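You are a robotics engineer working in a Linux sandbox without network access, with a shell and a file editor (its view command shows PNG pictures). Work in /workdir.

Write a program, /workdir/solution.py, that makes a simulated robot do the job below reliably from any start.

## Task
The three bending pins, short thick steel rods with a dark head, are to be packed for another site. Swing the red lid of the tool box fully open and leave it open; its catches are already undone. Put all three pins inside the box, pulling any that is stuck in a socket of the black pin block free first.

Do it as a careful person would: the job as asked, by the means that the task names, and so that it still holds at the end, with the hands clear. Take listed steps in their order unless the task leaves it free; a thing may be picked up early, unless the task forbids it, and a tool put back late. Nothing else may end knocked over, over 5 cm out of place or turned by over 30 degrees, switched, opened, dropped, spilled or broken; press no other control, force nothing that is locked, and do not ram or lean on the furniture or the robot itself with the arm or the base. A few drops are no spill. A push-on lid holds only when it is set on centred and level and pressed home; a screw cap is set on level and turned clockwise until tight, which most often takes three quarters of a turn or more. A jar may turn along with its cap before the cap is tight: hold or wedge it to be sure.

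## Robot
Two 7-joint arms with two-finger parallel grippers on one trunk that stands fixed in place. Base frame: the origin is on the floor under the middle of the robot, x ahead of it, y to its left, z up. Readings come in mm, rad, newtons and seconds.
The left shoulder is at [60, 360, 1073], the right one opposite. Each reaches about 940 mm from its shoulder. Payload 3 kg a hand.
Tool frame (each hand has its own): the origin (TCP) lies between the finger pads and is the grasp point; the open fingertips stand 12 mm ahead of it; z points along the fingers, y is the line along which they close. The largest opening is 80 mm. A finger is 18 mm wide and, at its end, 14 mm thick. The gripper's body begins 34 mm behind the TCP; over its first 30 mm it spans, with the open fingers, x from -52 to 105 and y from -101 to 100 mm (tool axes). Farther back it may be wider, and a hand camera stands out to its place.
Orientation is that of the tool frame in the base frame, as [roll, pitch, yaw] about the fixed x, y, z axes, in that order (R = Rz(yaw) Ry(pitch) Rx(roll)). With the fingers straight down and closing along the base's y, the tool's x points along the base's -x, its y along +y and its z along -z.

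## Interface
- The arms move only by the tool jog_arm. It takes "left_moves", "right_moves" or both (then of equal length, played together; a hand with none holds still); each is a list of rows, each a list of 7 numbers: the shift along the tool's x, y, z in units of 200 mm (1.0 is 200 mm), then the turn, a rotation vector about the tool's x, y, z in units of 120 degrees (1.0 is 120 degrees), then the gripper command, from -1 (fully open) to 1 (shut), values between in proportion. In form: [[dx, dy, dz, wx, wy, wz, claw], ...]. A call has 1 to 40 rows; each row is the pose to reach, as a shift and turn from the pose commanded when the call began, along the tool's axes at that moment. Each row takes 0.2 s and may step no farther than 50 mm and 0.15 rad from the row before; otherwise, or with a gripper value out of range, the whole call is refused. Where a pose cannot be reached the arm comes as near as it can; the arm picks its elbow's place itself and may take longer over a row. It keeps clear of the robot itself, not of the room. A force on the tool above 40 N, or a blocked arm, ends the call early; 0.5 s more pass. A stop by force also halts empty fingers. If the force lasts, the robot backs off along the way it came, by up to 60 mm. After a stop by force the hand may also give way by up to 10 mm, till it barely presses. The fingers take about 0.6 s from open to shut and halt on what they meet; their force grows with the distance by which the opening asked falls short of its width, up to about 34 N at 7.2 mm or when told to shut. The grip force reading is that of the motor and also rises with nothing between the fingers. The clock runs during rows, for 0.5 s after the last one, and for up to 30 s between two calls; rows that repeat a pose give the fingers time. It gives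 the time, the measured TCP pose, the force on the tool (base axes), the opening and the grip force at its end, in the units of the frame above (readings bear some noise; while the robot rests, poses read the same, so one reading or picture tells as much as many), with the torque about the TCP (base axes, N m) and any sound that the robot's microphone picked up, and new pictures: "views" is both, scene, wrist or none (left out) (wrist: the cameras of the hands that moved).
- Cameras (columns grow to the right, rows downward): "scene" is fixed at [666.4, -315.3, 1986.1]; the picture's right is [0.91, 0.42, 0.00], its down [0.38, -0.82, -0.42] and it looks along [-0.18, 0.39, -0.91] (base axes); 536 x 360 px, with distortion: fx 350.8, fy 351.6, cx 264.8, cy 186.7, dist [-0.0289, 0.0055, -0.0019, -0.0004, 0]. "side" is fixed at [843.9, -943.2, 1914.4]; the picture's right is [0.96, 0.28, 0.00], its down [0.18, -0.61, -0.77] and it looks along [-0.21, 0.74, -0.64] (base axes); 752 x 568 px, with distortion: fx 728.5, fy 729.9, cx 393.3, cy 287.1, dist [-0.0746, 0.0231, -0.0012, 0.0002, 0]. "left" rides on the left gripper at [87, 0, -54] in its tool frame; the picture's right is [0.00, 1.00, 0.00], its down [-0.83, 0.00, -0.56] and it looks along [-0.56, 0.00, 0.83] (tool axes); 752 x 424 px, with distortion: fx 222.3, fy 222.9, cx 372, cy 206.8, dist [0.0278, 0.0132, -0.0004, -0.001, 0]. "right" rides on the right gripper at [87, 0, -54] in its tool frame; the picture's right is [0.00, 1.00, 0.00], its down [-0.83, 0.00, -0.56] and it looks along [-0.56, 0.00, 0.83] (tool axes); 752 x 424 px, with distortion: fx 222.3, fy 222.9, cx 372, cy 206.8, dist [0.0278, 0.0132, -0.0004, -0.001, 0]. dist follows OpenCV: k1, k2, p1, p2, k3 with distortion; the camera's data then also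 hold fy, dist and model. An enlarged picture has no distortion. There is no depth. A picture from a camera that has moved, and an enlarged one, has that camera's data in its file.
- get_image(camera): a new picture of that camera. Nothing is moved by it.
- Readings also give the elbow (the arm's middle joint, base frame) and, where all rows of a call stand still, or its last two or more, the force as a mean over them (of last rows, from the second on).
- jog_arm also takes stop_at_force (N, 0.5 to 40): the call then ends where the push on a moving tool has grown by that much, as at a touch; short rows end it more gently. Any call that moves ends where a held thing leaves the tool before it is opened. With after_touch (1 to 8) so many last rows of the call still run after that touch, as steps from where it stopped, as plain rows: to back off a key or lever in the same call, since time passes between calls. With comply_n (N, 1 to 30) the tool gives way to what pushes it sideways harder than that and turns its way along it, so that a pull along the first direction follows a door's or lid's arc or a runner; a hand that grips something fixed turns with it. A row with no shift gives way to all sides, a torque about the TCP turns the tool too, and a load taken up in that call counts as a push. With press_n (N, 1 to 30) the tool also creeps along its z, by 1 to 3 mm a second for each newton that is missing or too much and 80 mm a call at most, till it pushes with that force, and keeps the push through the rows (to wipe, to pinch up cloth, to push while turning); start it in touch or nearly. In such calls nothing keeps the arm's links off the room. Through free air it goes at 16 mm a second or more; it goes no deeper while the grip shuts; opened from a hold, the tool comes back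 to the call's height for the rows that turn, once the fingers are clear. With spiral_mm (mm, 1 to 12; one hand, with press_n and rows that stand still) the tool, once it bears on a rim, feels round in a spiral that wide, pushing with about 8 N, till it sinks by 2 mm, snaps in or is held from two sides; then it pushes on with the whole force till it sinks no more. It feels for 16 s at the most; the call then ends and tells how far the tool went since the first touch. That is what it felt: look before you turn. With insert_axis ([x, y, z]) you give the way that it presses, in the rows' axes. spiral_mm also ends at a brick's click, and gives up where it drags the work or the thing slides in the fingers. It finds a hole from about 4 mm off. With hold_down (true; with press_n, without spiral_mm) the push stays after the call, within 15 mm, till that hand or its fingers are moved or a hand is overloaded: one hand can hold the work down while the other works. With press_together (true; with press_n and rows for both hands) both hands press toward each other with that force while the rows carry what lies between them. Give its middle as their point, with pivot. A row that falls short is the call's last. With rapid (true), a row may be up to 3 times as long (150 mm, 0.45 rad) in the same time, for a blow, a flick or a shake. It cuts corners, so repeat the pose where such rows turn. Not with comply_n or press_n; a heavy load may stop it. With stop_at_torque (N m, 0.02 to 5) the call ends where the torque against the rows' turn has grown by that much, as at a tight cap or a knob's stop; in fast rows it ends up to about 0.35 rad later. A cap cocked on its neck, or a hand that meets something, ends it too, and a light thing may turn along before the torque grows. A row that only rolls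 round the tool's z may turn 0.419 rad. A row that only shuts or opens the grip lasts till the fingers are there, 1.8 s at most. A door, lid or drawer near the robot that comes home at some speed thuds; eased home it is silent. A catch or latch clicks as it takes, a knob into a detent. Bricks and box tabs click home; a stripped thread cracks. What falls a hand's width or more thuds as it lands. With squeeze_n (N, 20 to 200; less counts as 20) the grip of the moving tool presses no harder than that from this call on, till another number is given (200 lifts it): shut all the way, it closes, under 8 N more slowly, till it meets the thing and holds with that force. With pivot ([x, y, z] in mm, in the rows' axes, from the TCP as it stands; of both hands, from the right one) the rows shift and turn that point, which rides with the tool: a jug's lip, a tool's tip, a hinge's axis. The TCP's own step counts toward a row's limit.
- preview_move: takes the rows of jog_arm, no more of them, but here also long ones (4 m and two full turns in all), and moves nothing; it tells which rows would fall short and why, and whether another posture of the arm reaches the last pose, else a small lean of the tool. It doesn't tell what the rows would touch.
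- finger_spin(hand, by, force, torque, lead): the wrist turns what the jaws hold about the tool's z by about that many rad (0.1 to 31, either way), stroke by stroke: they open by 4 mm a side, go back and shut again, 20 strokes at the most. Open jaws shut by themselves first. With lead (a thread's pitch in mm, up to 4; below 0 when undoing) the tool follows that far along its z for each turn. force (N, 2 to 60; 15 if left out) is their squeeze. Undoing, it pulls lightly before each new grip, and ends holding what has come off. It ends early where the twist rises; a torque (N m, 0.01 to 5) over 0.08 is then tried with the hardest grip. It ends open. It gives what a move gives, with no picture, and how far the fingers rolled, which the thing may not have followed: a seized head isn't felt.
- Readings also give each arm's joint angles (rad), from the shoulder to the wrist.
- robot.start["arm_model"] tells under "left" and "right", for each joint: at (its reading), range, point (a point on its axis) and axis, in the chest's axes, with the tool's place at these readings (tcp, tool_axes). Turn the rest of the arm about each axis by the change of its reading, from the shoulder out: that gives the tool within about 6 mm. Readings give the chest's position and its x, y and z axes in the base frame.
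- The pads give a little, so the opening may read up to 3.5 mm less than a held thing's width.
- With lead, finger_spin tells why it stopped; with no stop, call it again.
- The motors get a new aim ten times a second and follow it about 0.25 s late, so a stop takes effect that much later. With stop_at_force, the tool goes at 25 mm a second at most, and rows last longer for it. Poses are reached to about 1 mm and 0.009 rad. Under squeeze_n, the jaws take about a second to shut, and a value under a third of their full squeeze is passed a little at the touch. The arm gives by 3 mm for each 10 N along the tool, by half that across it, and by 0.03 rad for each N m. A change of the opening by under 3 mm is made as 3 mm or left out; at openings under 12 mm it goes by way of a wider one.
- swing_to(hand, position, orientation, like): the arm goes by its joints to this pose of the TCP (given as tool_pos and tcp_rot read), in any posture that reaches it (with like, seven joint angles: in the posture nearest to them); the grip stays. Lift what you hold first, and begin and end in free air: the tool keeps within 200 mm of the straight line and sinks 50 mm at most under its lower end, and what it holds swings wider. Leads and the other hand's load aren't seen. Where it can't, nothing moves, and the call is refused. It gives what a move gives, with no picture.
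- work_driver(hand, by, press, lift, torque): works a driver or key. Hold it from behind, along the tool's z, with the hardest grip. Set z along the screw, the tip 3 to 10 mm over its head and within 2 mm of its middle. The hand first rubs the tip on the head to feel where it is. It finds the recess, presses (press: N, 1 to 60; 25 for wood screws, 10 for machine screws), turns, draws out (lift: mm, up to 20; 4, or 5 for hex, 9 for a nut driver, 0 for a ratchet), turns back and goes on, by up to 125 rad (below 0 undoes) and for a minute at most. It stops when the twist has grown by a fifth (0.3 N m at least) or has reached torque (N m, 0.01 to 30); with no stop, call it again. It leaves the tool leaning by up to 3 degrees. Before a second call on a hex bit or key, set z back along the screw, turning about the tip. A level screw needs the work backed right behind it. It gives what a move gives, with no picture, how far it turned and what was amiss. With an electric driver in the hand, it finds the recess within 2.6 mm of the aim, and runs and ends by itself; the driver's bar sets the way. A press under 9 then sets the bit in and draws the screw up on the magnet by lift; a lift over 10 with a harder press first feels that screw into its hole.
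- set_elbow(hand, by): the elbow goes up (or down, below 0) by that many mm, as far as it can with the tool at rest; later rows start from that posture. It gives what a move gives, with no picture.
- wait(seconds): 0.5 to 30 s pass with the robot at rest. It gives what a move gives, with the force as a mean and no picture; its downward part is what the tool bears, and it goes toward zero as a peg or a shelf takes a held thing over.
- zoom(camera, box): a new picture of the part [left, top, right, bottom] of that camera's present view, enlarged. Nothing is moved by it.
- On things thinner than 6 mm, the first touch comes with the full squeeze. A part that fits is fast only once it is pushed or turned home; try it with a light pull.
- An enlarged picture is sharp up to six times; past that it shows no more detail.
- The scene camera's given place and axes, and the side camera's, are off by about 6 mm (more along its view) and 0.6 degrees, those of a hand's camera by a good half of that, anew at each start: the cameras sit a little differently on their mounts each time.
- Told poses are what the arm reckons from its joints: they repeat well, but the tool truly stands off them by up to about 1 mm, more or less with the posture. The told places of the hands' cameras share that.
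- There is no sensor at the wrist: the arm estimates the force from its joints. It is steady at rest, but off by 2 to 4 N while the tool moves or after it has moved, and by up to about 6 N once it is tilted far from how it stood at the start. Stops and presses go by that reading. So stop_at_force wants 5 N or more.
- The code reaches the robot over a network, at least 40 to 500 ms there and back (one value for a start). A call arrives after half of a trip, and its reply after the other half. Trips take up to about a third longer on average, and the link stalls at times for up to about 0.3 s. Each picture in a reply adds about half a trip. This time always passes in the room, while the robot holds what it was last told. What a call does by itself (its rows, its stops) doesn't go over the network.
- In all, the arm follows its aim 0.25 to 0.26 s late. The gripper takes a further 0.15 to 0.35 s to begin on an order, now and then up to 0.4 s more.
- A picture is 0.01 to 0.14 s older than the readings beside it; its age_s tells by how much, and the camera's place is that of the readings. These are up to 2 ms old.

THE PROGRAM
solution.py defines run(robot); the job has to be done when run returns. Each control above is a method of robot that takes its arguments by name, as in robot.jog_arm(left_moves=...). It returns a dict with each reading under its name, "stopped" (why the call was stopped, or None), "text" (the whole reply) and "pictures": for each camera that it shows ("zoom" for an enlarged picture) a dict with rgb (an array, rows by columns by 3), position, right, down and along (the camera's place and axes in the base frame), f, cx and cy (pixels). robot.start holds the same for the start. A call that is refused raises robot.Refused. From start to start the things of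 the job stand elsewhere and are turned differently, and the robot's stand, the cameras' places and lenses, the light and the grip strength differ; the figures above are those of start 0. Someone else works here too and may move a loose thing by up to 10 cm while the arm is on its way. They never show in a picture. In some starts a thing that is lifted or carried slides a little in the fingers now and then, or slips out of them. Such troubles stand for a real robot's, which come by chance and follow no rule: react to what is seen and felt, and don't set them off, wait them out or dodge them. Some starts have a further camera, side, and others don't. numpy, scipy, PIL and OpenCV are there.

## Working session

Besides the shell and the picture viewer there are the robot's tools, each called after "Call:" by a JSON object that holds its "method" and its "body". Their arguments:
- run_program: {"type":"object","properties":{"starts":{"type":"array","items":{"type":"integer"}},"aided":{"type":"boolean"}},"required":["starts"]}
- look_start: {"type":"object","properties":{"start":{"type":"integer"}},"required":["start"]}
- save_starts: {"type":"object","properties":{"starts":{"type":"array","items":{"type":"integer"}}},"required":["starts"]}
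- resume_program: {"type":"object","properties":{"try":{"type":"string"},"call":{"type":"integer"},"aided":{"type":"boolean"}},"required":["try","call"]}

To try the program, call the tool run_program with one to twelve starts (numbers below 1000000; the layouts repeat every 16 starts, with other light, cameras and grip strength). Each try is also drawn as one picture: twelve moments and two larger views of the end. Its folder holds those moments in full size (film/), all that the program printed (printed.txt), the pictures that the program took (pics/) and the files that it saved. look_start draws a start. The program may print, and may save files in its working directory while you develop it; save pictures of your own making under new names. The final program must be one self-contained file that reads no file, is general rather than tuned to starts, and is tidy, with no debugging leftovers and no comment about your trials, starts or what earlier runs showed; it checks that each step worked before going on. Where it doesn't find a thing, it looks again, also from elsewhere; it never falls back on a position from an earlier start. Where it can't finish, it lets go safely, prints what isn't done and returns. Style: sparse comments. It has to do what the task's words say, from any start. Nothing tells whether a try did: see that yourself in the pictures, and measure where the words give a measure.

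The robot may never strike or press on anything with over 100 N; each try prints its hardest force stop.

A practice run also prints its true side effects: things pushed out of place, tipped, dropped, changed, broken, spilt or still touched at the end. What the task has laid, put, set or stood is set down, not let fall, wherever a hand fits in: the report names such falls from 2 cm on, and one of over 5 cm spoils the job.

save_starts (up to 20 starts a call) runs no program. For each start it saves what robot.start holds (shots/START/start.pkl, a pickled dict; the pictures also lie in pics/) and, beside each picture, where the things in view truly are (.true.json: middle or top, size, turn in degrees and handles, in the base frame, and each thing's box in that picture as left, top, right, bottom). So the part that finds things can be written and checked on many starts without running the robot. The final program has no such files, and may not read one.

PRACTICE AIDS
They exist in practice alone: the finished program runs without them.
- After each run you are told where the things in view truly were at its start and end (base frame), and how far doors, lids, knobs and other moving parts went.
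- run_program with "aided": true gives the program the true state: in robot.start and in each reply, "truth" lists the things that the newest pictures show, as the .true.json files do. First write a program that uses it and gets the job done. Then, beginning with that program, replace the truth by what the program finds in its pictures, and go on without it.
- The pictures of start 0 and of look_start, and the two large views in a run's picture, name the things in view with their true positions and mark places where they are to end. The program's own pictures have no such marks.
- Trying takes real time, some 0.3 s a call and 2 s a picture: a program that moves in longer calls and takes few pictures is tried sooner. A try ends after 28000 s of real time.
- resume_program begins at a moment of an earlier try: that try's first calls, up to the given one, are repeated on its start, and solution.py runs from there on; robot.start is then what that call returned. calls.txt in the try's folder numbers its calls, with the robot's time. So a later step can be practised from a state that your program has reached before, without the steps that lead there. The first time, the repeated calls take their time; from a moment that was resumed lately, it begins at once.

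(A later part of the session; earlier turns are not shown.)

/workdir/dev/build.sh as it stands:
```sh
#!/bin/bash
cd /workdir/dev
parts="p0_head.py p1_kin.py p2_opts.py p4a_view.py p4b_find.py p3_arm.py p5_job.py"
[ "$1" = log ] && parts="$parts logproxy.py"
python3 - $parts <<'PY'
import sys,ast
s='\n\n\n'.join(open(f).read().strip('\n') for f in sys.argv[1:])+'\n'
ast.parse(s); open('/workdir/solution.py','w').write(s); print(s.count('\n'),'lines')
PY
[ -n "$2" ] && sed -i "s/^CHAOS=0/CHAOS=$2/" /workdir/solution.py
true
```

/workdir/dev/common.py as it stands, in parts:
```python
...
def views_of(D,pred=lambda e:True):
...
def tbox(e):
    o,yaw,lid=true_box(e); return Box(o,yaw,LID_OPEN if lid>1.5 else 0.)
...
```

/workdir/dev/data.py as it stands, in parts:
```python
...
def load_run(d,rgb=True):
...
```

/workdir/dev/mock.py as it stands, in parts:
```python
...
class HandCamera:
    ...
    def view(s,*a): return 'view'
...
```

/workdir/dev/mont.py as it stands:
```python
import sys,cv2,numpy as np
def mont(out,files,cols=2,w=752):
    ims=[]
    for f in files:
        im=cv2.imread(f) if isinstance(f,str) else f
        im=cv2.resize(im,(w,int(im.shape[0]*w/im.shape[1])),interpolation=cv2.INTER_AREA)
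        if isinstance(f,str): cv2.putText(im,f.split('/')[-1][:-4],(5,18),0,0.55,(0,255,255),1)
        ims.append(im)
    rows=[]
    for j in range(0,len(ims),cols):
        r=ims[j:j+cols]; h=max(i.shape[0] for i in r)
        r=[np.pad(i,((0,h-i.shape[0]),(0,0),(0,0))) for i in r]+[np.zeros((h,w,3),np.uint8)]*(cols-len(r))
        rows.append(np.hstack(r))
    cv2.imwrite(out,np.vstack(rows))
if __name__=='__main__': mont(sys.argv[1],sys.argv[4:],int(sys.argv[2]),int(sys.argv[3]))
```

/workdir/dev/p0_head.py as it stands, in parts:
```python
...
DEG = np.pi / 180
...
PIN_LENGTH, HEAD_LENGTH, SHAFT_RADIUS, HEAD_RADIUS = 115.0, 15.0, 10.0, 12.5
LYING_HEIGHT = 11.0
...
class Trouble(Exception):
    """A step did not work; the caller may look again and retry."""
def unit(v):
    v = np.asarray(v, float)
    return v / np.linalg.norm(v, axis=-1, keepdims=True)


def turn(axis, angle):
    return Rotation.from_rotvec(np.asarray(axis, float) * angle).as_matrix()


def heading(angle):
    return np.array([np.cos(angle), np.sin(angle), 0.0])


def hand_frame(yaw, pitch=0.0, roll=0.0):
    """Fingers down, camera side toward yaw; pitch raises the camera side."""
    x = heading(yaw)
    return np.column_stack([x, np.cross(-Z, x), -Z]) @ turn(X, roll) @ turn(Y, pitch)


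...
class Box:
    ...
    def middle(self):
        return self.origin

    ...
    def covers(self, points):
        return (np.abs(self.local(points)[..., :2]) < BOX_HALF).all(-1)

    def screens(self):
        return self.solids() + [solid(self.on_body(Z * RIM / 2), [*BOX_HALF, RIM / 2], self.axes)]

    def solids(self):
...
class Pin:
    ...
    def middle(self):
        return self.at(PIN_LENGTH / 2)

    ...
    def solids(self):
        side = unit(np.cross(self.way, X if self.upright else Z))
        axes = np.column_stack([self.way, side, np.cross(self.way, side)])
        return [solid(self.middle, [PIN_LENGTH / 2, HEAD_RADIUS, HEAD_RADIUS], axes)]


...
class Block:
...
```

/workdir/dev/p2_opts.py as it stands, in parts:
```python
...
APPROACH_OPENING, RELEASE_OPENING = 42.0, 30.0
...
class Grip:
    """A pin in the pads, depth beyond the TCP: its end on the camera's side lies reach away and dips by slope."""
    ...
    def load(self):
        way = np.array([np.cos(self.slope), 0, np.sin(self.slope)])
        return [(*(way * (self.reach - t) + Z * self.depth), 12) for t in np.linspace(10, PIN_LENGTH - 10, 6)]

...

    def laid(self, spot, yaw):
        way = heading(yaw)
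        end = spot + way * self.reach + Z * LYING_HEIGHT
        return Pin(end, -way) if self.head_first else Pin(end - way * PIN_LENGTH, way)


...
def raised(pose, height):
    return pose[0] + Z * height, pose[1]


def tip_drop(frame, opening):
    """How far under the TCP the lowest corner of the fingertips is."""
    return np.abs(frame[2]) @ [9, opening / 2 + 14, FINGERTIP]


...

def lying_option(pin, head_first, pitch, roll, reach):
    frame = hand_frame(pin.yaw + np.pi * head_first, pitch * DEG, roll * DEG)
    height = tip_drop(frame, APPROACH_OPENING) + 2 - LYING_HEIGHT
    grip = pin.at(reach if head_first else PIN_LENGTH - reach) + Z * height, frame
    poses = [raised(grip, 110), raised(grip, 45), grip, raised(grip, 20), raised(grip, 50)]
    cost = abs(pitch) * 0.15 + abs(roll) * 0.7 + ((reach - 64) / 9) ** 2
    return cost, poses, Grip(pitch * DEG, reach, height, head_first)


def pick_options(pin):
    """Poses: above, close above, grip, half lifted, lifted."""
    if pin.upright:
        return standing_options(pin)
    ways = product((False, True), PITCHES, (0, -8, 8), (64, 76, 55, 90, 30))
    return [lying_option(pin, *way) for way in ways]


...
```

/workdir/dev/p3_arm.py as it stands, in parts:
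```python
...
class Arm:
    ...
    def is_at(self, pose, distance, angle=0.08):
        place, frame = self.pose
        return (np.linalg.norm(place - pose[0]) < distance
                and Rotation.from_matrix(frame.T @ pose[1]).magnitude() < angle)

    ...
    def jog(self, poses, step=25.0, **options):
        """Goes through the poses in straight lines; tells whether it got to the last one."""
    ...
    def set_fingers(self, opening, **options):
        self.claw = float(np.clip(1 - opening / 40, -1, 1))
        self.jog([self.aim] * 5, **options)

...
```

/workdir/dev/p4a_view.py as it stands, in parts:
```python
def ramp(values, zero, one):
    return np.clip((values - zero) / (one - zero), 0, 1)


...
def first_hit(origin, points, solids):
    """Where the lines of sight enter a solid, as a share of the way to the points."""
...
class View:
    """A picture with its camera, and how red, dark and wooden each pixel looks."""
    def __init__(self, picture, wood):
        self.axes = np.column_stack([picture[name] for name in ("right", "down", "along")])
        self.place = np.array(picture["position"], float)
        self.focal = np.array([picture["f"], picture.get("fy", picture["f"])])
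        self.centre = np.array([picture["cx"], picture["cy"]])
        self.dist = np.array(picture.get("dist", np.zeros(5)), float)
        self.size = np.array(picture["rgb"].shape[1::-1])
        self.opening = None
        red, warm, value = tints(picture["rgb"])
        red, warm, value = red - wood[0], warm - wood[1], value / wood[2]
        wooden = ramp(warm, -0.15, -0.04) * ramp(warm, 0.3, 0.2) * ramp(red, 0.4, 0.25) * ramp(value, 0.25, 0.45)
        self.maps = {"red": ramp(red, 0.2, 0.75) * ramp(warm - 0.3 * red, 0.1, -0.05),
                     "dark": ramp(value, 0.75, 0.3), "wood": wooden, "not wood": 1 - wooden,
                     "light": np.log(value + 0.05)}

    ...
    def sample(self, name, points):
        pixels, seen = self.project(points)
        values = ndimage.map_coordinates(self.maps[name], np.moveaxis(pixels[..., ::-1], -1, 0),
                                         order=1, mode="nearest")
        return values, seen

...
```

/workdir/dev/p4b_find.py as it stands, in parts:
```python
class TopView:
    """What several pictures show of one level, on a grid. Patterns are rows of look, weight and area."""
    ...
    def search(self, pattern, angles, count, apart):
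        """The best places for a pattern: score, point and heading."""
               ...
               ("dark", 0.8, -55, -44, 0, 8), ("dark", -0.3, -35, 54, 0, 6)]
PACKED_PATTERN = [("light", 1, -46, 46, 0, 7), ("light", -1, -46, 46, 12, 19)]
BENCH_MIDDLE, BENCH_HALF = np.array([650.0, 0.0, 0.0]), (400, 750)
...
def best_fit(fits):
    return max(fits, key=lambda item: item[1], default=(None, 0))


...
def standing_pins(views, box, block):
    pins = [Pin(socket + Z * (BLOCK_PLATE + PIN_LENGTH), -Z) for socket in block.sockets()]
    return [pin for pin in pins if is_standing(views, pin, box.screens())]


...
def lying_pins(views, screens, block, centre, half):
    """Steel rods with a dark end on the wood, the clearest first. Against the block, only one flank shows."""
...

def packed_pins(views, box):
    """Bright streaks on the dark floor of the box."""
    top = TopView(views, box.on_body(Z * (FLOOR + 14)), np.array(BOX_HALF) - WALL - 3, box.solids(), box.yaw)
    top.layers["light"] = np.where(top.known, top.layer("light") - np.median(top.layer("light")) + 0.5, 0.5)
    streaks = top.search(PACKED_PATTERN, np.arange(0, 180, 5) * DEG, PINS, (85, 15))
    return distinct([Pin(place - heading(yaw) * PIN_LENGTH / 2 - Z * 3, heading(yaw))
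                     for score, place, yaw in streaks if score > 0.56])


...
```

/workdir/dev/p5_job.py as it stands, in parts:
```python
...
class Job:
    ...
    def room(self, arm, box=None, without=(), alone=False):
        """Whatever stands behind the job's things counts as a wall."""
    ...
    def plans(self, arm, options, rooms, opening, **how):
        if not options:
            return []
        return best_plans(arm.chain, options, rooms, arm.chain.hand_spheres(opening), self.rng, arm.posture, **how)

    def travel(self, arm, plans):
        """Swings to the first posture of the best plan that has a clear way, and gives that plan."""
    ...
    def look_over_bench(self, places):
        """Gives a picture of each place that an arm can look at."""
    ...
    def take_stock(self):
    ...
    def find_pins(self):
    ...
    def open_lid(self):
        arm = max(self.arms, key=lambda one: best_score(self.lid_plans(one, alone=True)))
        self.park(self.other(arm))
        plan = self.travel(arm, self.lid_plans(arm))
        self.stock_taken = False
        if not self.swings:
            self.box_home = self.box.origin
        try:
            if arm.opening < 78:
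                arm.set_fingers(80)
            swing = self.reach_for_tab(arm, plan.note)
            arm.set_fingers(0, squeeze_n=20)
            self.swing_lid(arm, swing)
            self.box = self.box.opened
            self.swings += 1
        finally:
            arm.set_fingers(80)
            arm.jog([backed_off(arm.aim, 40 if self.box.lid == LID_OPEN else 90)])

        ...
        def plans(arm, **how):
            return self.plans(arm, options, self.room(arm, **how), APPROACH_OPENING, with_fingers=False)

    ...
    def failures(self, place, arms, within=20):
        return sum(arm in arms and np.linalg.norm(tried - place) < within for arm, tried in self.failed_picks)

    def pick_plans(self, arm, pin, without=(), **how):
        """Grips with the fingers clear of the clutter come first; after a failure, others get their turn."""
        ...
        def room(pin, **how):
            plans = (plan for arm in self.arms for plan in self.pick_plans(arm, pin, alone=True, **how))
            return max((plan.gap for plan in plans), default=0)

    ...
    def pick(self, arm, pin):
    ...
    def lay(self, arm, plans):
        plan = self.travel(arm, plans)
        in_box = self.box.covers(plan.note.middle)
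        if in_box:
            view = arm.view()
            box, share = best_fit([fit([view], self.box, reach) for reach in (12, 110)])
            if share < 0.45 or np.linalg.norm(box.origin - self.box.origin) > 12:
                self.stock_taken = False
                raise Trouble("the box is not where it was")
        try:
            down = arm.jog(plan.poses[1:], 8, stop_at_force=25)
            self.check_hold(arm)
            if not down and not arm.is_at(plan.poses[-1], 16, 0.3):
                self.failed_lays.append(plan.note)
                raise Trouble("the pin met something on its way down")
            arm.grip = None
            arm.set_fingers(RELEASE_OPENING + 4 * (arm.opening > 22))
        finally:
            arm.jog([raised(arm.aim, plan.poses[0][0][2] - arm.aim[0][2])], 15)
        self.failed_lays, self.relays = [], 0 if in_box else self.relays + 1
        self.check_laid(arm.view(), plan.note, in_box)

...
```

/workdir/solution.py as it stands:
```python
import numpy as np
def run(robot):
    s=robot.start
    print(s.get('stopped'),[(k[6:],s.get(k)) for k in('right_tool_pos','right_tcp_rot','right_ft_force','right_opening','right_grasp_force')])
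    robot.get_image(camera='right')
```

```bash
cd /workdir/dev && python3 - <<'E'
s=open('p2_opts.py').read()
old=s[s.index('def lying_option'):s.index('def pick_options')]
new='''def lying_option(pin, head_first, pitch, roll, reach):
    frame = hand_frame(pin.yaw + np.pi * head_first, pitch * DEG, roll * DEG)
    height = tip_drop(frame, APPROACH_OPENING) + 2 - LYING_HEIGHT
    slope = pitch * DEG + np.arcsin(pin.way[2]) * (1 if head_first else -1)
    grip = pin.at(reach if head_first else PIN_LENGTH - reach) + Z * height, frame
    poses = [raised(grip, 110), raised(grip, 45), grip, raised(grip, 20), raised(grip, 50)]
    cost = abs(slope / DEG) * 0.15 + abs(roll) * 0.7 + ((reach - 64) / 9) ** 2
    return cost, poses, Grip(slope, reach, height, head_first)


'''
s=s.replace(old,new)
s=s.replace('''    def laid(self, spot, yaw):''','''    def sagged(self):
        return replace(self, slope=min(self.slope + 20 * DEG, 105 * DEG)) if self.slope > 30 * DEG else self

    def laid(self, spot, yaw):''')
open('p2_opts.py','w').write(s)
s=open('p5_job.py').read()
old=s[s.index("            down = arm.jog(plan.poses[1:], 8"):s.index("        finally:\n            arm.jog([raised(arm.aim, plan.poses[0][0][2]")]
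new='''            down = arm.jog(plan.poses[1:], 8, stop_at_force=25)
            if arm.grip and not down and not arm.is_at(plan.poses[-1], 16, 0.3):
                self.failed_lays.append(plan.note)
                arm.grip = arm.grip.sagged()
                raise Trouble("the pin met something on its way down")
            held, arm.grip = arm.grip, None
            arm.set_fingers(RELEASE_OPENING + 4 * (arm.opening > 22))  # also frees a pin caught behind the pads
            if not held:
                raise Trouble("the pin slipped as it was laid")
'''
s=s.replace(old,new)
open('p5_job.py','w').write(s)
E
cat > collect.py <<'E'
def _tp(o):
    t=o['tilt']*DEG; up=heading((o['yaw']-90)*DEG)*np.sin(t)+Z*np.cos(t)
    if o['tilt']<8: up=Z
    elif abs(o['tilt']-89)<3: up=unit(up*[1,1,0])
    return Pin(np.array(o['centre'])+up*57.5,-up)
def _collect(r):
    job=Job(r); job.take_stock(); job.find_pins(); rnd=r.rnd
    def truth():
        d={}
        for x in r.log[::-1]:
            if x[0] in('jog_arm',): break
            for o in x[3].get('truth',[]):
                if o['name']=='bending pin': d[tuple(o['centre'])]=o
        return d
    def aim(self,arm,pin,plan): arm.view(); return plan.poses
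    Job.aim_at_pin=aim
    for cycle in range(9):
        try:
            pins=sorted(job.loose,key=lambda p:(-2*p.upright-3*(0.1<abs(p.way[2])<0.8)+rnd.random()+5*job.failures(p.middle,job.arms)))
            ch=next(((a,p) for p in pins for a in job.arms[:1] if job.pick_plans(a,p,alone=True)),None)
            if not ch: print('nothing'); break
            arm,pin=ch; kind='S' if pin.upright else 'T' if abs(pin.way[2])>0.1 else 'L'
            try: job.pick(arm,pin)
            except Trouble as t: print(kind,'pick failed',t)
            if arm.grip:
                if pin.upright: arm.jog([(arm.aim[0]+rnd.uniform([-35,-20,0],[10,20,40]),turn(unit(rnd.normal(size=3)*[1,1,0]),rnd.uniform(0,0.25))@arm.aim[1])],10,stop_at_force=10)
                else:
                    c=job.block.origin+rnd.uniform([-60,-90,75],[30,90,130]); job.loose=[p for p in job.loose]
                    opts=[(rnd.random()*10,[(c+Z*h,hand_frame(y*DEG,p*DEG))],None) for y in range(0,360,20) for p in(0,20,40) for h in(0,)]
                    job.travel(arm,job.plans(arm,opts,job.room(arm),30))
                arm.grip=None; arm.set_fingers(36); arm.jog([raised(arm.aim,30)])
            at=arm.aim[0]; before={tuple(np.round(p.middle/10)) for p in job.loose}
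            list(job.look_over_bench([(*at[:2],y) for y in(180,-90,90)]))
            T=truth(); old=job.loose
            job.loose=[_tp(o) for o in T.values() if 905<o['centre'][2]<990 and not job.box.covers(np.array(o['centre']))]
            print(kind,[(np.round(np.array(o['centre'])-job.block.origin).astype(int).tolist(),int(o['yaw']),o['tilt']) for o in T.values() if all(np.linalg.norm(p.middle-o['centre'])>6 for p in old)])
        except Trouble as t:
            print('trouble',t)
            for a in job.arms:
                if a.grip: a.grip=None; a.set_fingers(40)
_run=_collect
E
./build.sh log && cat collect.py >> ../solution.py
```

```text
1700 lines
```

Call:
{"method": "run_program", "body": {"starts": [1210,1221,1232], "aided": true}}

```text
start 1210: the program ran to its end; ended at 275 s after 150 calls; force stops 0; side effects: pin was dropped, not set down; pin was dropped, not set down; pin was dropped, not set down; bending pin was let fall 7 cm into its place; bending pin was let fall 7 cm into its place; bending pin was let fall 5 cm into its place; picture: runs/036_start1210/film.png
truly, at the start (base frame, mm): tool box lid middle [577.0, 237.0, 1067.0], turned to -0.0 degrees (shut 0.0, open 105.0); bending pin middle [748.0, -180.0, 965.0], turned 0.0 degrees; tool box middle [577.0, 236.0, 963.0], turned -156.0 degrees; bending pin middle [748.0, -80.0, 965.0], turned 0.0 degrees; bending pin middle [570.0, -267.0, 910.0], turned 0.0 degrees; right tool box catch middle [421.0, 310.0, 986.0], turned to 90.0 degrees (shut 0.0, open 90.0); left tool box catch middle [625.0, 403.0, 986.0], turned to 90.0 degrees (shut 0.0, open 90.0)
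truly, at the end (base frame, mm): tool box lid middle [577.0, 237.0, 1067.0], turned to -0.0 degrees (shut 0.0, open 105.0); bending pin middle [697.0, -83.0, 911.0], turned -179.0 degrees; tool box middle [577.0, 236.0, 963.0], turned -156.0 degrees; bending pin middle [858.0, 56.0, 911.0], turned -154.0 degrees; bending pin middle [672.0, -84.0, 911.0], turned 180.0 degrees; measuring jug middle [926.0, 77.0, 972.0], turned -73.0 degrees; lid middle [928.0, 250.0, 1115.0], turned -90.0 degrees; motor oil bottle middle [928.0, 250.0, 1011.0], turned -90.0 degrees; left tool box catch middle [625.0, 403.0, 986.0], turned to 90.0 degrees (shut 0.0, open 90.0); right tool box catch middle [421.0, 310.0, 986.0], turned to 90.0 degrees (shut 0.0, open 90.0); vice jaw middle [408.0, 510.0, 970.0], slid to -0.0 (shut 0.0, open 80.0); ear defenders middle [987.0, 271.0, 1398.0], turned 90.0 degrees; vice screw bar middle [333.0, 510.0, 946.0], turned to -0.0 degrees (shut 0.0, open 200.0)
truly, parts that move: tool box lid turns from 0 (shut) to 105 (open) degrees: -0 at the start, -0 to -0 on the way, -0 at the end; right tool box catch turns from 0 (shut) to 90 (open) degrees: 90 at the start, 90 to 90 on the way, 90 at the end; left tool box catch turns from 0 (shut) to 90 (open) degrees: 90 at the start, 90 to 90 on the way, 90 at the end; vice jaw slides from 0 (shut) to 80 (open) mm: -0 at the start, -0 to -0 on the way, -0 at the end; anti-spatter spray bottle trigger turns from 0 (shut) to 20 (open) degrees: -0 at the start, -0 to -0 on the way, -0 at the end; vice screw bar turns from 0 (shut) to 200 (open) degrees: -0 at the start, -0 to -0 on the way, -0 at the end
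S [([-146, 9, 11], -104, 89)]
S [([-127, 74, 11], 53, 89)]
L [([-66, 47, 11], 172, 89)]
L [([-34, -69, 11], 11, 89)]
L [([-47, 56, 11], 177, 89)]
L [([-49, 48, 11], -179, 89), ([112, 187, 11], -154, 89)]
nothing

start 1221: the program ran to its end; ended at 388 s after 225 calls; force stops 0; side effects: pin was dropped, not set down; pin was dropped, not set down; pin was dropped, not set down; bending pin was let fall 7 cm into its place; bending pin was let fall 7 cm into its place; bending pin was let fall 7 cm into its place; picture: runs/036_start1221/film.png
truly, at the start (base frame, mm): tool box lid middle [560.0, 232.0, 1067.0], turned to -0.0 degrees (shut 0.0, open 105.0); bending pin middle [748.0, -230.0, 965.0], turned 0.0 degrees; tool box middle [559.0, 234.0, 963.0], turned 15.0 degrees; bending pin middle [748.0, -130.0, 965.0], turned 0.0 degrees; bending pin middle [570.0, -317.0, 910.0], turned 0.0 degrees
truly, at the end (base frame, mm): tool box lid middle [560.0, 232.0, 1067.0], turned to -0.0 degrees (shut 0.0, open 105.0); bending pin middle [670.0, -219.0, 914.0], turned 97.0 degrees; tool box middle [559.0, 234.0, 963.0], turned 15.0 degrees; bending pin middle [707.0, -116.0, 921.0], turned 5.0 degrees; bending pin middle [709.0, -75.0, 910.0], turned 110.0 degrees; right tool box catch middle [702.0, 135.0, 986.0], turned to 90.0 degrees (shut 0.0, open 90.0); masking tape middle [1003.0, -135.0, 1444.0], turned 80.0 degrees; measuring jug middle [908.0, 20.0, 972.0], turned -70.0 degrees; left tool box catch middle [485.0, 77.0, 986.0], turned to 90.0 degrees (shut 0.0, open 90.0); spattered gas nozzle middle [748.0, -440.0, 1022.0], turned 0.0 degrees; lid middle [928.0, 200.0, 1115.0], turned -90.0 degrees; vice jaw middle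 [408.0, 460.0, 970.0], slid to -0.0 (shut 0.0, open 80.0); vice screw bar middle [333.0, 460.0, 946.0], turned to -0.0 degrees (shut 0.0, open 200.0); copper gas nozzle middle [948.0, -300.0, 936.0], turned 0.0 degrees
truly, parts that move: tool box lid turns from 0 (shut) to 105 (open) degrees: -0 at the start, -0 to -0 on the way, -0 at the end; left tool box catch turns from 0 (shut) to 90 (open) degrees: 90 at the start, 90 to 90 on the way, 90 at the end; right tool box catch turns from 0 (shut) to 90 (open) degrees: 90 at the start, 90 to 90 on the way, 90 at the end; vice jaw slides from 0 (shut) to 80 (open) mm: -0 at the start, -0 to -0 on the way, -0 at the end; vice screw bar turns from 0 (shut) to 200 (open) degrees: -0 at the start, -0 to -0 on the way, -0 at the end
S [([12, -153, 11], 94, 89)]
S [([-116, -12, 11], -76, 89)]
L [([-156, -85, 11], -154, 89)]
L [([-93, -47, 11], 99, 89)]
L [([87, 50, 11], -90, 89)]
L [([-39, 106, 11], 110, 89)]
L [([-49, 147, 21], 35, 100)]
T [([-41, 65, 21], 4, 78)]
L [([-78, -38, 14], 97, 85)]

start 1232: the program ran to its end; ended at 435 s after 205 calls; force stops 0; side effects: none; picture: runs/036_start1232/film.png
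truly, at the start (base frame, mm): tool box lid middle [643.0, 109.0, 1067.0], turned to -0.0 degrees (shut 0.0, open 105.0); bending pin middle [798.0, -130.0, 965.0], turned 0.0 degrees; tool box middle [643.0, 110.0, 963.0], turned 0.0 degrees; bending pin middle [798.0, -30.0, 965.0], turned 0.0 degrees; bending pin middle [620.0, -217.0, 910.0], turned 0.0 degrees; left tool box catch middle [532.0, -23.0, 986.0], turned to 90.0 degrees (shut 0.0, open 90.0)
truly, at the end (base frame, mm): tool box lid middle [643.0, 113.0, 1067.0], turned to -0.0 degrees (shut 0.0, open 105.0); bending pin middle [918.0, -159.0, 911.0], turned -70.0 degrees; tool box middle [643.0, 114.0, 963.0], turned 1.0 degrees; bending pin middle [742.0, -56.0, 957.0], turned 65.0 degrees; bending pin middle [832.0, -103.0, 936.0], turned 136.0 degrees; left tool box catch middle [534.0, -21.0, 986.0], turned to 90.0 degrees (shut 0.0, open 90.0); right tool box catch middle [758.0, -16.0, 986.0], turned to 90.0 degrees (shut 0.0, open 90.0); measuring jug middle [958.0, 120.0, 972.0], turned -70.0 degrees; lid middle [978.0, 300.0, 1115.0], turned -90.0 degrees
truly, parts that move: tool box lid turns from 0 (shut) to 105 (open) degrees: -0 at the start, -0 to -0 on the way, -0 at the end; left tool box catch turns from 0 (shut) to 90 (open) degrees: 90 at the start, 90 to 90 on the way, 90 at the end; right tool box catch turns from 0 (shut) to 90 (open) degrees: 90 at the start, 89.9 to 90 on the way, 90 at the end; vice jaw slides from 0 (shut) to 80 (open) mm: -0 at the start, -0 to -0 on the way, -0 at the end
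S pick failed the fingers did not close on the pin alone
S [([0, 52, 65], 0, 0)]
S [([-124, 0, 11], 62, 89)]
trouble the right arm has no clear way
L [([-123, 1, 11], 61, 89), ([30, -22, 37], 132, 60)]
trouble the right arm has no clear way
S pick failed the fingers did not close on the pin alone
S [([-122, 2, 11], 60, 89), ([0, 52, 65], 0, 0)]
L [([120, -77, 11], -70, 89)]
S [([-86, 0, 11], 141, 89)]
L [([-56, 26, 57], 65, 0)]
```

```bash
cd /workdir/runs && for d in 0{09,10,11,12,18,19,20,24,26,27,28,29,30}_*; do l=$(tail -1 $d/printed.txt); case "$l" in Done*) ;; *) echo "$d chaos=$(grep -c chaos $d/printed.txt) $(echo $l | cut -c1-80)";; esac; done; ls -d 0{09,10,11,12,18,19,20,24,26,27,28,29,30}_* | wc -l; grep -l chaos 0*/printed.txt | cut -c1-14 | tr '\n' ' '; cat ../dev/t_cand2.py | head -40
```

```text
009_start211 chaos=0 Not done: only 0 of the 3 pins are in the box
009_start215 chaos=0 Not done: the lid is not open; only 0 of the 3 pins are in the box
010_start211 chaos=0 Not done: only 1 of the 3 pins are in the box
012_start239 chaos=0 Not done: only 2 of the 3 pins are in the box
018_start1054 chaos=0 Not done: only 2 of the 3 pins are in the box
018_start1057 chaos=0 Not done: only 2 of the 3 pins are in the box
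019_start1104 chaos=2 Not done: only 2 of the 3 pins are in the box
019_start1106 chaos=2 Not done: only 2 of the 3 pins are in the box
019_start1107 chaos=2 Not done: only 2 of the 3 pins are in the box
019_start1118 chaos=2 Not done: only 1 of the 3 pins are in the box
020_start1133 chaos=0 Not done: only 2 of the 3 pins are in the box
026_start1136 chaos=2 Not done: only 1 of the 3 pins are in the box
026_start1137 chaos=1 Not done: only 1 of the 3 pins are in the box
026_start1140 chaos=2 Not done: only 2 of the 3 pins are in the box
026_start1142 chaos=2 Not done: only 1 of the 3 pins are in the box
030_start314 chaos=0 Not done: only 2 of the 3 pins are in the box
030_start317 chaos=0 Not done: the lid is not fully open; only 0 of the 3 pins are in the box
117
019_start1104/ 019_start1105/ 019_start1106/ 019_start1107/ 019_start1108/ 019_start1109/ 019_start1110/ 019_start1112/ 019_start1114/ 019_start1117/ 019_start1118/ 019_start1119/ 026_start1136/ 026_start1137/ 026_start1138/ 026_start1139/ 026_start1140/ 026_start1142/ 026_start1145/ 026_start1147/ exec(open('/workdir/dev/common.py').read())
from itertools import groupby
E=pickle.load(open(f'pinviews{sys.argv[1]}.pkl','rb'))
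def mk(e):
    p=dict(e['pic']); p['rgb']=cv2.imread(e['file'])[:,:,::-1].copy(); v=View(p,e['wood']); v.place,v.axes=e['mount']; v.opening=e['opening']; return v
def feats(views,screens,centre,half,true,kind,e):
    top=TopView(views,centre,half,screens); out=[]
    for score,place,yaw in top.search(PIN_PATTERN,np.arange(0,360,7.5)*DEG,7,(70,16)):
        if score<0.55: continue
        pin,share=fit(views,Pin(place-heading(yaw)*PIN_LENGTH/2,heading(yaw)),8,screens=screens)
        side=np.cross(Z,pin.way)
        def ml(name,pts): 
            l=mean_look(views,name,pts,screens); return np.median(l) if l else np.nan
        line=lambda a,b,o: pin.at(np.linspace(a,b,12)[:,None])+side*o
        f=dict(run=e['run'],i=e['i'],file=e['file'],kind=kind,score=score,share=share,mid=pin.middle,yaw=pin.yaw,
          red=min(mean_look(views,'red',rod(pin.at(60),pin.at(PIN_LENGTH-5),4),screens),default=0),
          head=ml('dark',rod(pin.at(3),pin.at(12),6)),shaftd=ml('dark',np.vstack([line(25,108,o) for o in(-4,0,4)])),shaftw=ml('wood',np.vstack([line(25,108,o) for o in(-4,0,4)])),
          wl=ml('wood',np.vstack([line(5,110,o) for o in(17,21)])),wr=ml('wood',np.vstack([line(5,110,-o) for o in(17,21)])))
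        d=[np.linalg.norm(c-pin.middle) for c in true]; f['d']=min(d,default=999); f['blk']=blk; out.append(f)
    return out
out=[]
for r,g in groupby(E,key=lambda e:e['run']):
    g=list(g); sv=[e for e in g if 'look_over' in e['tag']]; cl=[e for e in g if 'aim_at' in e['tag']]
    st={tuple(o['centre']) for e in sv[:3] for o in e['truth'] if o['name']=='bending pin' and 940<o['centre'][2]<990}; blk=np.mean(list(st),0) if len(st)==2 else None
    def scr(es):
        T=[o for e in es for o in e['truth']]; box=tbox(es[-1]); s=box.screens()
        for o in T:
            if o['name']=='bending pin' and o['centre'][2]>940 and o['centre'][2]<990: s+=Pin(np.array(o['centre'])+Z*57.5,-Z).solids()
        if blk is not None: s+=[solid([*blk[:2],900],[25,74,45])]
        return s,[np.array(o['centre'],float) for o in T if o['name']=='bending pin' and o['centre'][2]<925]
    groups=[]
    for e in sv:
        if groups and e['i']-groups[-1][-1]['i']<14: groups[-1].append(e)
        else: groups.append([e])
    for G in groups:
        vs=[mk(e) for e in G]
        for n in range(2,len(G)+1):
            s,true=scr(G[:n]); out+=feats(vs[:n],s,BENCH_MIDDLE+Z*911,BENCH_HALF,true,f's{n}',G[n-1])
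    for e in cl:
        s,true=scr([e]); v=mk(e); c=v.place+v.axes[:,2]*100; 
```

```bash
cd /workdir/dev && cat common.py; grep -l pinviews t_*.py; python3 - <<'E'
import pickle
E=pickle.load(open('/workdir/dev/pinviews0.pkl','rb')); print(len(E),E[0].keys(),len({e['run'] for e in E}))
E
cat t_cand.py | head -30; cat t_p1.py | head -30
```

```text
import sys,time; sys.path.insert(0,'/workdir/dev')
from data import *
from mont import mont
import os
exec(''.join(open(f'/workdir/dev/{f}.py').read() for f in ['p0_head','p4a_view','p4b_find'] if os.path.exists(f'/workdir/dev/{f}.py')))
def views_of(D,pred=lambda e:True):
    cams={}; out=[]
    for e in D:
        if e['cam'] in('left','right'):
            c=cams.setdefault(e['cam'],None) or HandCamera(e['pic']); cams[e['cam']]=c
            if pred(e) or len(c.mounts)<3:
                e['view']=c.view(e['pic'],e['pose'],e['opening']); e['camera']=c
                if pred(e): out.append(e)
    return out
def tbox(e):
    o,yaw,lid=true_box(e); return Box(o,yaw,LID_OPEN if lid>1.5 else 0.)
def tpins(e):
    return [(np.array(o['centre'],float),o['tilt'],o['yaw']) for o in e.get('pins',e['truth']) if o['name']=='bending pin']
def draw(e,things,scale=2,crop=None):
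    im=cv2.resize(e['pic']['rgb'][:,:,::-1],None,fx=scale,fy=scale,interpolation=cv2.INTER_CUBIC); v=e['view']
    for t in things:
        for nm,(a,b) in t.edges(v):
            uv,seen=v.project(a)
            for u in ((uv+.5)*scale-.5)[seen]: cv2.circle(im,tuple(np.round(u).astype(int)),1,(0,255,0),-1)
    if crop is not None:
        u=((v.project(crop[0][None])[0][0]+.5)*scale).astype(int); w,h=crop[1:]
        im=np.pad(im,((h,h),(w,w),(0,0))); u=np.clip(u,0,[752*scale-1,424*scale-1]); im=im[u[1]+h//2:u[1]+h//2+h,u[0]+w//2:u[0]+w//2+w].copy()
    cv2.putText(im,f"{e['run'][-6:]} {e['i']}{e['cam'][0]}",(5,18),0,.55,(0,255,255),1)
    return im

import textwrap; exec(textwrap.dedent(open('/workdir/dev/onlevel.txt').read())); View.on_level=on_level
Box.holds=lambda s,p: bool(s.covers(p)) and p[2]<s.origin[2]+RIM
def wrap(a): return (a/DEG+180)%360-180
t_cand.py
t_cand2.py
229 dict_keys(['run', 'i', 'cam', 'tag', 'truth', 'known', 'opening', 'file', 'pic', 'mount', 'wood']) 26
exec(open('/workdir/dev/common.py').read())
R=[r for r in runs() if r>='009'][int(sys.argv[1])::2]
out=[]
for r in R:
    E=views_of(load_run(r),lambda e:'look_over' in e['tag'] or 'aim_at_pin' in e['tag'])
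    sv=[e for e in E if 'look_over' in e['tag']][:7]; cl=[e for e in E if 'aim_at' in e['tag']][:6]
    for e in sv+cl:
        v=e['view']
        out.append({k:e[k] for k in('run','i','cam','tag','truth','known','opening','file')}|{'pic':{k:x for k,x in e['pic'].items() if k!='rgb'},'mount':(v.place,v.axes),'wood':e['camera'].wood})
pickle.dump(out,open(f'pinviews{sys.argv[1]}.pkl','wb')); print(len(out))
from replay import *
import sys
job,G=replay('022_start1133',int(sys.argv[1]),'fetch_pin')
for f in ("p0_head","p2_opts","p5_job"): exec(open(f+".py").read(),G)
job.__class__=G["Job"]; job.block.__class__=G["Block"]
globals().update({k:v for k,v in G.items() if not k.startswith('__')})
print(job.loose)
pin=[p for p in job.loose if not p.upright][0]
room=job.room(job.arms[0],without=[pin]); print(room.gap_at(pin.middle[None]))
for cost,poses,pushed in nudge_options(pin)[::48]:
    ends = np.array([pushed.top, pushed.at(PIN_LENGTH)])
    track = np.linspace(poses[1][0], ends + Z * 10, 20).reshape(-1, 3)
    print(pushed.middle,room.gap_at(pushed.middle[None]),room.gap_at(track),job.worktop.margin(ends).min())
for arm in job.arms:
    t=time.time()
    for p in job.nudge_plans(arm,pin,alone=True)[:3]:
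        print(arm.side,round(p.score),round(p.gap),p.note.middle,p.poses[1][0],p.poses[1][1][:,2],p.poses[1][1][:,0],time.time()-t)
```

```bash
cd /workdir/dev && python3 - <<'E'
s=open('p4a_view.py').read()
s=s.replace('''"not wood": 1 - wooden,
                     "light": np.log(value + 0.05)}''','''"not wood": 1 - wooden,
                     "steel": (1 - wooden) * ramp(value, 0.3, 0.5), "light": np.log(value + 0.05)}''')
open('p4a_view.py','w').write(s)
s=open('p4b_find.py').read()
s=s.replace('''PACKED_PATTERN = ''','''STEEL_PATTERN = [("steel", 1, -45, 45, 0, 7), ("steel", -1, -45, 45, 16, 24)]
PACKED_PATTERN = ''')
s=s.replace('''def packed_pins(''','''def settle_pin(views, screens, pose, spread, bench, rng):
    """Tries poses (x, y, z, yaw, dip) round a guess; gives the pin that shows best as steel with a head, and how well."""
    probes = [("dark", 0.3, [-50], [-4, 4]), ("steel", 1, np.linspace(-38, 53, 8), [-4, 0, 4]),
              ("steel", -1, np.linspace(-38, 53, 5), [-14, 14]), ("steel", -0.3, [-50, 65], [0])]
    for share in (1, 0.5, 0.25, 0.12):
        poses = pose + np.vstack([np.zeros(5), rng.normal(0, share, (1500, 5)) * spread])
        yaw, dip = poses[:, 3:].T
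        poses[:, 2] = np.maximum(poses[:, 2], bench + LYING_HEIGHT + 54 * np.abs(np.sin(dip)))
        ways = np.column_stack([np.cos(yaw) * np.cos(dip), np.sin(yaw) * np.cos(dip), -np.sin(dip)])
        axes, scores = np.stack([ways, unit(np.cross(ways, Z))], 1), 0
        for view, (name, weight, along, across) in product(views, probes):
            points = poses[:, None, :3] + np.array(list(product(along, across))) @ axes
            values, seen = view.sample(name, points)
            scores += weight * (values * seen * (first_hit(view.place, points, screens) > 1)).mean(1) / len(views)
        best = scores.argmax()
        pose = poses[best]
    return Pin(pose[:3] - ways[best] * PIN_LENGTH / 2, ways[best]), scores[best]


def leaning_pins(views, screens, centre, rng):
    """At most one pin that has come to rest against something near the centre."""
    streaks = TopView(views, centre + Z * 30, (190, 190), screens).search(STEEL_PATTERN, np.arange(0, 180, 10) * DEG, 2, 40)
    pin, score = best_fit([settle_pin(views, screens, [*place - Z * 15, yaw + flip, 0], [12, 12, 12, 0.15, 0.4], centre[2], rng)
                           for (_, place, yaw), flip in product(streaks, (0, np.pi))])
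    return pin, score


def packed_pins(''')
open('p4b_find.py','w').write(s)
E
cat > t_lean0.py <<'E'
exec(open('/workdir/dev/common.py').read())
out=[]
for r in sys.argv[2:]:
    E=views_of(load_run(r),lambda e:'look_over' in e['tag'] or 'aim_at_pin' in e['tag'] or 'aim' in e['tag'].split('/'))
    for e in E[:40]:
        v=e['view']
        out.append({k:e[k] for k in('run','i','cam','tag','truth','known','opening','file')}|{'pic':{k:x for k,x in e['pic'].items() if k!='rgb'},'mount':(v.place,v.axes),'wood':e['camera'].wood})
pickle.dump(out,open(sys.argv[1],'wb')); print(len(out))
E
cat data.py | head -40
python3 t_lean0.py lean0.pkl 036_start1210 036_start1221 036_start1232 026_start1140 026_start1136 026_start1137 026_start1142
```

```text
import pickle,glob,json,os,cv2,numpy as np
from scipy.spatial.transform import Rotation
np.set_printoptions(precision=2,suppress=True,linewidth=170)
def _pose(r,h): return np.array(r[h+'_tool_pos'],float),Rotation.from_euler('xyz',r[h+'_tcp_rot']).as_matrix()
def load_run(d,rgb=True):
    d=d if d.startswith('/') else '/workdir/runs/'+d
    L=pickle.load(open(d+'/log.pkl','rb'))['log']; files=sorted(f for f in glob.glob(d+'/pics/*.png')); out=[]; last=L[0][3]
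    files=[f for f in files if not os.path.basename(f).startswith('000_')]
    known={}
    for i,(name,st,kw,rep,cpu) in enumerate(L):
        if 'left_tool_pos' in rep: last=rep
        for o in rep.get('truth',[]):
            if o['name'].startswith('tool box'): known[o['name']]=o
        for cam,p in rep.get('pictures',{}).items():
            f=f'{d}/pics/000_{cam}.png' if i==0 else files.pop(0)
            assert f.endswith(cam+'.png'),(f,cam)
            p=dict(p); h=kw.get('camera',cam)
            if rgb: p['rgb']=cv2.imread(f)[:,:,::-1].copy()
            e=dict(i=i,file=f,cam=cam,hand=h,tag=st,pic=p,truth=rep.get('truth',[]),known=dict(known),run=os.path.basename(d))
            if h in('left','right'): e.update(opening=last[h+'_opening'],pose=_pose(last,h))
            out.append(e)
    return out
def load_shot(n):
    s=pickle.load(open(f'/workdir/shots/{n}/start.pkl','rb')); out=[]
    T={c:json.load(open(f'/workdir/shots/{n}/pics/000_{c}.true.json'))['things'] for c in s['pictures']}
    known={o['name']:o for t in T.values() for o in t if o['name'].startswith('tool box')}
    allp=list({tuple(o['centre']):o for t in T.values() for o in t if o['name']=='bending pin'}.values())
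    for cam,p in s['pictures'].items():
        e=dict(i=0,file=f'/workdir/shots/{n}/pics/000_{cam}.png',cam=cam,hand=cam,tag='',pic=p,truth=T[cam],known=known,pins=allp,run=f'shot{n}')
        if cam in('left','right'): e.update(opening=s[cam+'_opening'],pose=_pose(s,cam))
        out.append(e)
    return out
def runs(): return sorted(os.path.basename(os.path.dirname(f)) for f in glob.glob('/workdir/runs/*/log.pkl'))
def shots(): return sorted(int(x) for x in os.listdir('/workdir/shots'))
def true_box(e):
    lid=e['known']['tool box lid']; b=e['known'].get('tool box')
    ax=np.array(lid['axis'],float); ax/=np.linalg.norm(ax); n=np.cross([0,0,1.],ax)
    yaw=np.arctan2(n[1],n[0])
    o=np.array(lid['pivot'])+n*105.5; o[2]=900
    return o,yaw,np.radians(lid['now'])
198
```

```bash
cd /workdir/dev && cat > t_lean1.py <<'E'
exec(open('/workdir/dev/common.py').read())
from itertools import groupby
def mk(e):
    p=dict(e['pic']); p['rgb']=cv2.imread(e['file'])[:,:,::-1].copy(); v=View(p,e['wood']); v.place,v.axes=e['mount']; v.opening=e['opening']; return v
BL={0:(798,-80),1:(698,-130),2:(698,-130),3:None}
rng=np.random.default_rng(0); np.set_printoptions(precision=0)
for f in sys.argv[1:]:
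  E=pickle.load(open(f,'rb'))
  for r,g in groupby(E,key=lambda e:e['run']):
    g=list(g); sv=[e for e in g if 'look_over' in e['tag']]
    T0=pickle.load(open(f'/workdir/runs/{r}/log.pkl','rb'))['log'][0][3]['truth']
    st={tuple(o['centre']) for o in T0+[o for e in sv[:2] for o in e['truth']] if o['name']=='bending pin' and 960<o['centre'][2]<990}
    if len(st)!=2: continue
    blk=np.mean(list(st),0); block=Block(np.array([*blk[:2],900.]),np.pi/2)
    groups=[]
    for e in sv:
        if groups and e['i']-groups[-1][-1]['i']<9 and len(groups[-1])<3: groups[-1].append(e)
        else: groups.append([e])
    for G in groups:
        if len(G)<2: continue
        vs=[mk(e) for e in G]; box=tbox(G[-1])
        true={tuple(o['centre']):o for e in G for o in e['truth'] if o['name']=='bending pin' and not box.covers(np.array(o['centre']))}
        standing=standing_pins(vs,box,block); screens=box.screens()+[s for p in standing for s in p.solids()]
        lying=lying_pins(vs,screens,block,BENCH_MIDDLE+Z*911,BENCH_HALF); known=standing+lying
        rest=[o for c,o in true.items() if min([np.linalg.norm(p.middle-c) for p in known],default=99)>12 and np.abs(np.array(c)-block.origin).max()<200]
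        wrong=[p.middle-block.origin for p in known if min([np.linalg.norm(p.middle-c) for c in true],default=99)>12 and p.middle[0]<blk[0]+110]
        t=time.time(); pin,score=leaning_pins(vs,screens+[s for p in lying for s in p.solids()],block.origin,rng)
        if rest or score>0.2 or wrong:
            print(r,G[0]['i'],len(G),f'{score:.2f}',pin.middle-block.origin,round(pin.yaw/DEG),round(-np.arcsin(pin.way[2])/DEG),'|',[((np.array(o['centre'])-block.origin).astype(int).tolist(),int((o['yaw']+270)%360-180),90-o['tilt']) for o in rest],'WRONG' if wrong else '',wrong or '',f'{time.time()-t:.1f}s',flush=True)
E
python3 t_lean1.py lean0.pkl > m1.txt 2>&1 & python3 t_lean1.py pinviews0.pkl > m2.txt 2>&1; wait; cat m1.txt m2.txt | cut -c1-200
```

```text
036_start1210 8 2 1.13 [-184. -132.   29.] 95 -6 | []   3.5s
036_start1210 24 3 1.04 [-177. -134.   24.] 92 0 | []   4.5s
036_start1210 45 3 1.02 [-126.   69.   24.] -40 0 | []   4.4s
036_start1210 71 3 0.93 [-70.  46.  24.] 84 0 | []   4.4s
036_start1210 94 3 1.04 [-39. -73.  24.] -82 1 | []   4.4s
036_start1210 118 3 1.08 [-42. -60.  25.] -79 2 | [([-49, 55, 11], -93, 1), ([-74, 46, 11], -92, 1)]   3.8s
036_start1210 143 3 1.22 [-76.  47.  11.] 92 0 | [([-51, 47, 11], -89, 1), ([-76, 46, 11], -90, 1)]   3.7s
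036_start1221 9 2 1.16 [-185. -131.   30.] 90 2 | []   3.4s
036_start1221 25 3 1.16 [-177. -138.   24.] 89 0 | []   4.1s
036_start1221 46 3 0.94 [-109.  -11.   24.] 10 0 | []   4.2s
036_start1221 71 3 1.12 [-157.  -85.   24.] -64 0 | []   4.2s
036_start1221 96 3 1.11 [-155.  -85.   24.] -65 0 | []   4.6s
036_start1221 125 3 1.12 [-154.  -84.   24.] -64 1 | []   4.3s
036_start1221 148 3 1.12 [-154.  -82.   24.] -64 0 | []   3.7s
036_start1221 174 3 1.09 [  10. -148.   24.] -175 0 | []   3.7s
036_start1232 10 2 1.06 [-185. -133.   28.] 94 -4 | []   2.4s
036_start1232 26 3 0.99 [-180. -132.   24.] 91 0 | []   3.6s
036_start1232 46 3 1.02 [-179. -135.   24.] 92 0 | []   3.6s
036_start1232 79 3 0.89 [-123.   -4.   24.] -32 0 | [([30, -24, 37], -138, 30)]   3.7s
036_start1232 112 3 0.76 [-123.   -5.   25.] -32 1 | [([30, -24, 37], -138, 30)]   3.6s
036_start1232 140 3 0.99 [ 39. -23.  37.] 2 29 | [([34, -23, 36], -134, 28)]   3.7s
036_start1232 164 3 0.68 [ 37. -25.  39.] 2 32 | [([34, -23, 36], -134, 28)]   3.8s
036_start1232 198 2 1.02 [ 37. -24.  38.] 3 31 | [([-56, 24, 57], 155, 90), ([34, -23, 36], -134, 28)]   2.3s
026_start1140 9 2 1.13 [-180. -135.   25.] 93 1 | []   2.9s
026_start1140 56 3 1.13 [-40.  38.  39.] 156 32 | [([-33, 36, 36], -20, 28)]   4.3s
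026_start1140 67 3 1.18 [-30.  36.  36.] 160 23 | [([-33, 36, 36], -20, 28)]   4.4s
026_start1140 76 3 1.04 [-37.  36.  36.] 154 23 | [([-33, 36, 36], -20, 28)]   4.2s
026_start1140 107 3 1.13 [-31.  36.  38.] 161 23 | [([-33, 36, 36], -20, 28)]   3.9s
026_start1140 115 3 1.05 [-34.  37.  36.] 159 21 | [([-33, 36, 36], -20, 28)]   4.6s
026_start1140 145 3 1.28 [-36.  38.  33.] 159 24 | [([-33, 36, 36], -20, 28)]   4.2s
026_start1140 155 3 1.15 [-30.  37.  38.] 161 22 | [([-33, 36, 36], -20, 28)]   4.0s
026_start1140 163 3 1.06 [-34.  37.  35.] 159 22 | [([-33, 36, 36], -20, 28)]   4.1s
026_start1140 195 3 1.24 [-35.  37.  38.] 158 30 | [([-33, 36, 36], -20, 28)]   4.0s
026_start1136 10 2 1.12 [-187. -147.   26.] 89 3 | []   2.8s
026_start1136 77 2 1.08 [-181.   59.   29.] -5 -2 | []   3.1s
026_start1136 95 3 0.65 [-6. 39. 42.] 75 29 | [([-12, 53, 90], 92, 55)]   4.4s
026_start1136 116 3 1.07 [-7. 52. 85.] -92 49 | [([-12, 53, 90], 92, 55)]   4.6s
026_start1136 124 3 0.35 [ 149. -122.   60.] -2 65 | [([-12, 53, 90], 92, 55)]   4.4s
026_start1137 8 2 1.21 [-183. -129.   32.] 91 -1 | []   3.4s
026_start1137 78 2 1.18 [-175.   13.   24.] 178 -1 | []   3.3s
026_start1142 9 2 1.07 [-186. -138.   30.] 92 -6 | []   4.0s
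026_start1142 100 3 0.28 [-146.   88.   33.] 156 -12 | []   4.5s
026_start1142 112 3 0.72 [ 178. -168.   53.] -180 -4 | []   4.6s
026_start1142 120 3 0.36 [ 184. -121.   24.] 173 -14 | []   4.4s
009_start208 9 2 1.13 [-189. -150.   28.] 89 4 | []   3.2s
009_start208 77 2 0.96 [-174.  -85.   24.] 115 0 | []   3.2s
009_start210 8 2 1.19 [-184. -132.   31.] 90 -1 | []   3.6s
009_start212 10 2 1.17 [-186. -134.   31.] 92 0 | []   3.1s
009_start214 9 2 1.22 [-185. -131.   31.] 92 -3 | []   3.2s
009_start214 115 2 1.07 [-152.  -20.   24.] 136 0 | []   3.3s
010_start211 9 2 1.17 [-184. -131.   30.] 96 -7 | []   3.1s
010_start216 9 2 1.18 [-183. -132.   30.] 91 0 | []   3.1s
010_start218 9 2 1.07 [-180. -136.   24.] 94 0 | []   3.2s
010_start220 8 2 1.15 [-185. -131.   28.] 93 -5 | []   3.1s
010_start222 9 2 1.14 [-187. -133.   32.] 94 -3 | []   3.0s
010_start222 100 2 0.99 [-195.  103.   24.] 133 0 | []   2.5s
010_start222 130 2 1.15 [-193.  118.   26.] 135 0 | []   2.6s
011_start224 10 2 1.11 [-185. -147.   27.] 90 4 | []   2.8s
011_start224 86 2 1.01 [ -96. -156.   24.] 90 0 | []   2.9s
011_start226 8 2 1.22 [-182. -131.   29.] 89 1 | []   3.2s
011_start229 8 2 1.22 [-183. -139.   24.] 89 1 | []   3.2s
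011_start231 9 2 1.20 [-185. -131.   28.] 92 -4 | []   2.7s
011_start234 8 2 1.20 [-185. -130.   31.] 93 -8 | []   2.5s
011_start234 78 3 1.10 [-177. -135.   24.] 89 0 | []   3.5s
011_start243 9 2 1.10 [-185. -133.   32.] 95 -10 | []   2.5s
011_start243 98 2 1.08 [-169.  -53.   24.] -148 0 | []   2.3s
012_start228 10 2 1.16 [-181. -133.   28.] 93 1 | []   2.7s
012_start235 7 2 1.20 [-183. -131.   30.] 91 1 | []   3.0s
012_start238 9 2 1.07 [-184. -132.   29.] 95 -2 | []   2.7s
012_start247 9 2 1.16 [-186. -131.   28.] 90 5 | []   2.8s
012_start253 9 2 1.20 [-187. -129.   32.] 91 0 | []   2.4s
012_start262 9 2 1.20 [-188. -130.   32.] 91 0 | []   2.9s
018_start1013 8 2 1.18 [-186. -131.   32.] 92 -5 | []   3.1s
018_start1054 9 2 1.18 [-188. -133.   31.] 91 1 | []   2.9s
018_start1054 79 3 1.07 [-180. -137.   24.] 90 0 | []   3.7s
018_start1054 89 2 1.13 [-186. -133.   29.] 93 2 | []   2.7s
018_start1057 8 2 1.20 [-179. -138.   26.] 93 -3 | []   3.2s
018_start1057 55 2 0.76 [ 190. -167.   26.] 169 -15 | []   3.2s
018_start1057 87 3 0.40 [-59. 177.  16.] 80 5 | []   3.8s
018_start1085 9 2 1.18 [-189. -134.   35.] 93 -5 | []   3.3s
018_start239 8 2 1.10 [-184. -131.   33.] 93 0 | []   3.3s
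```

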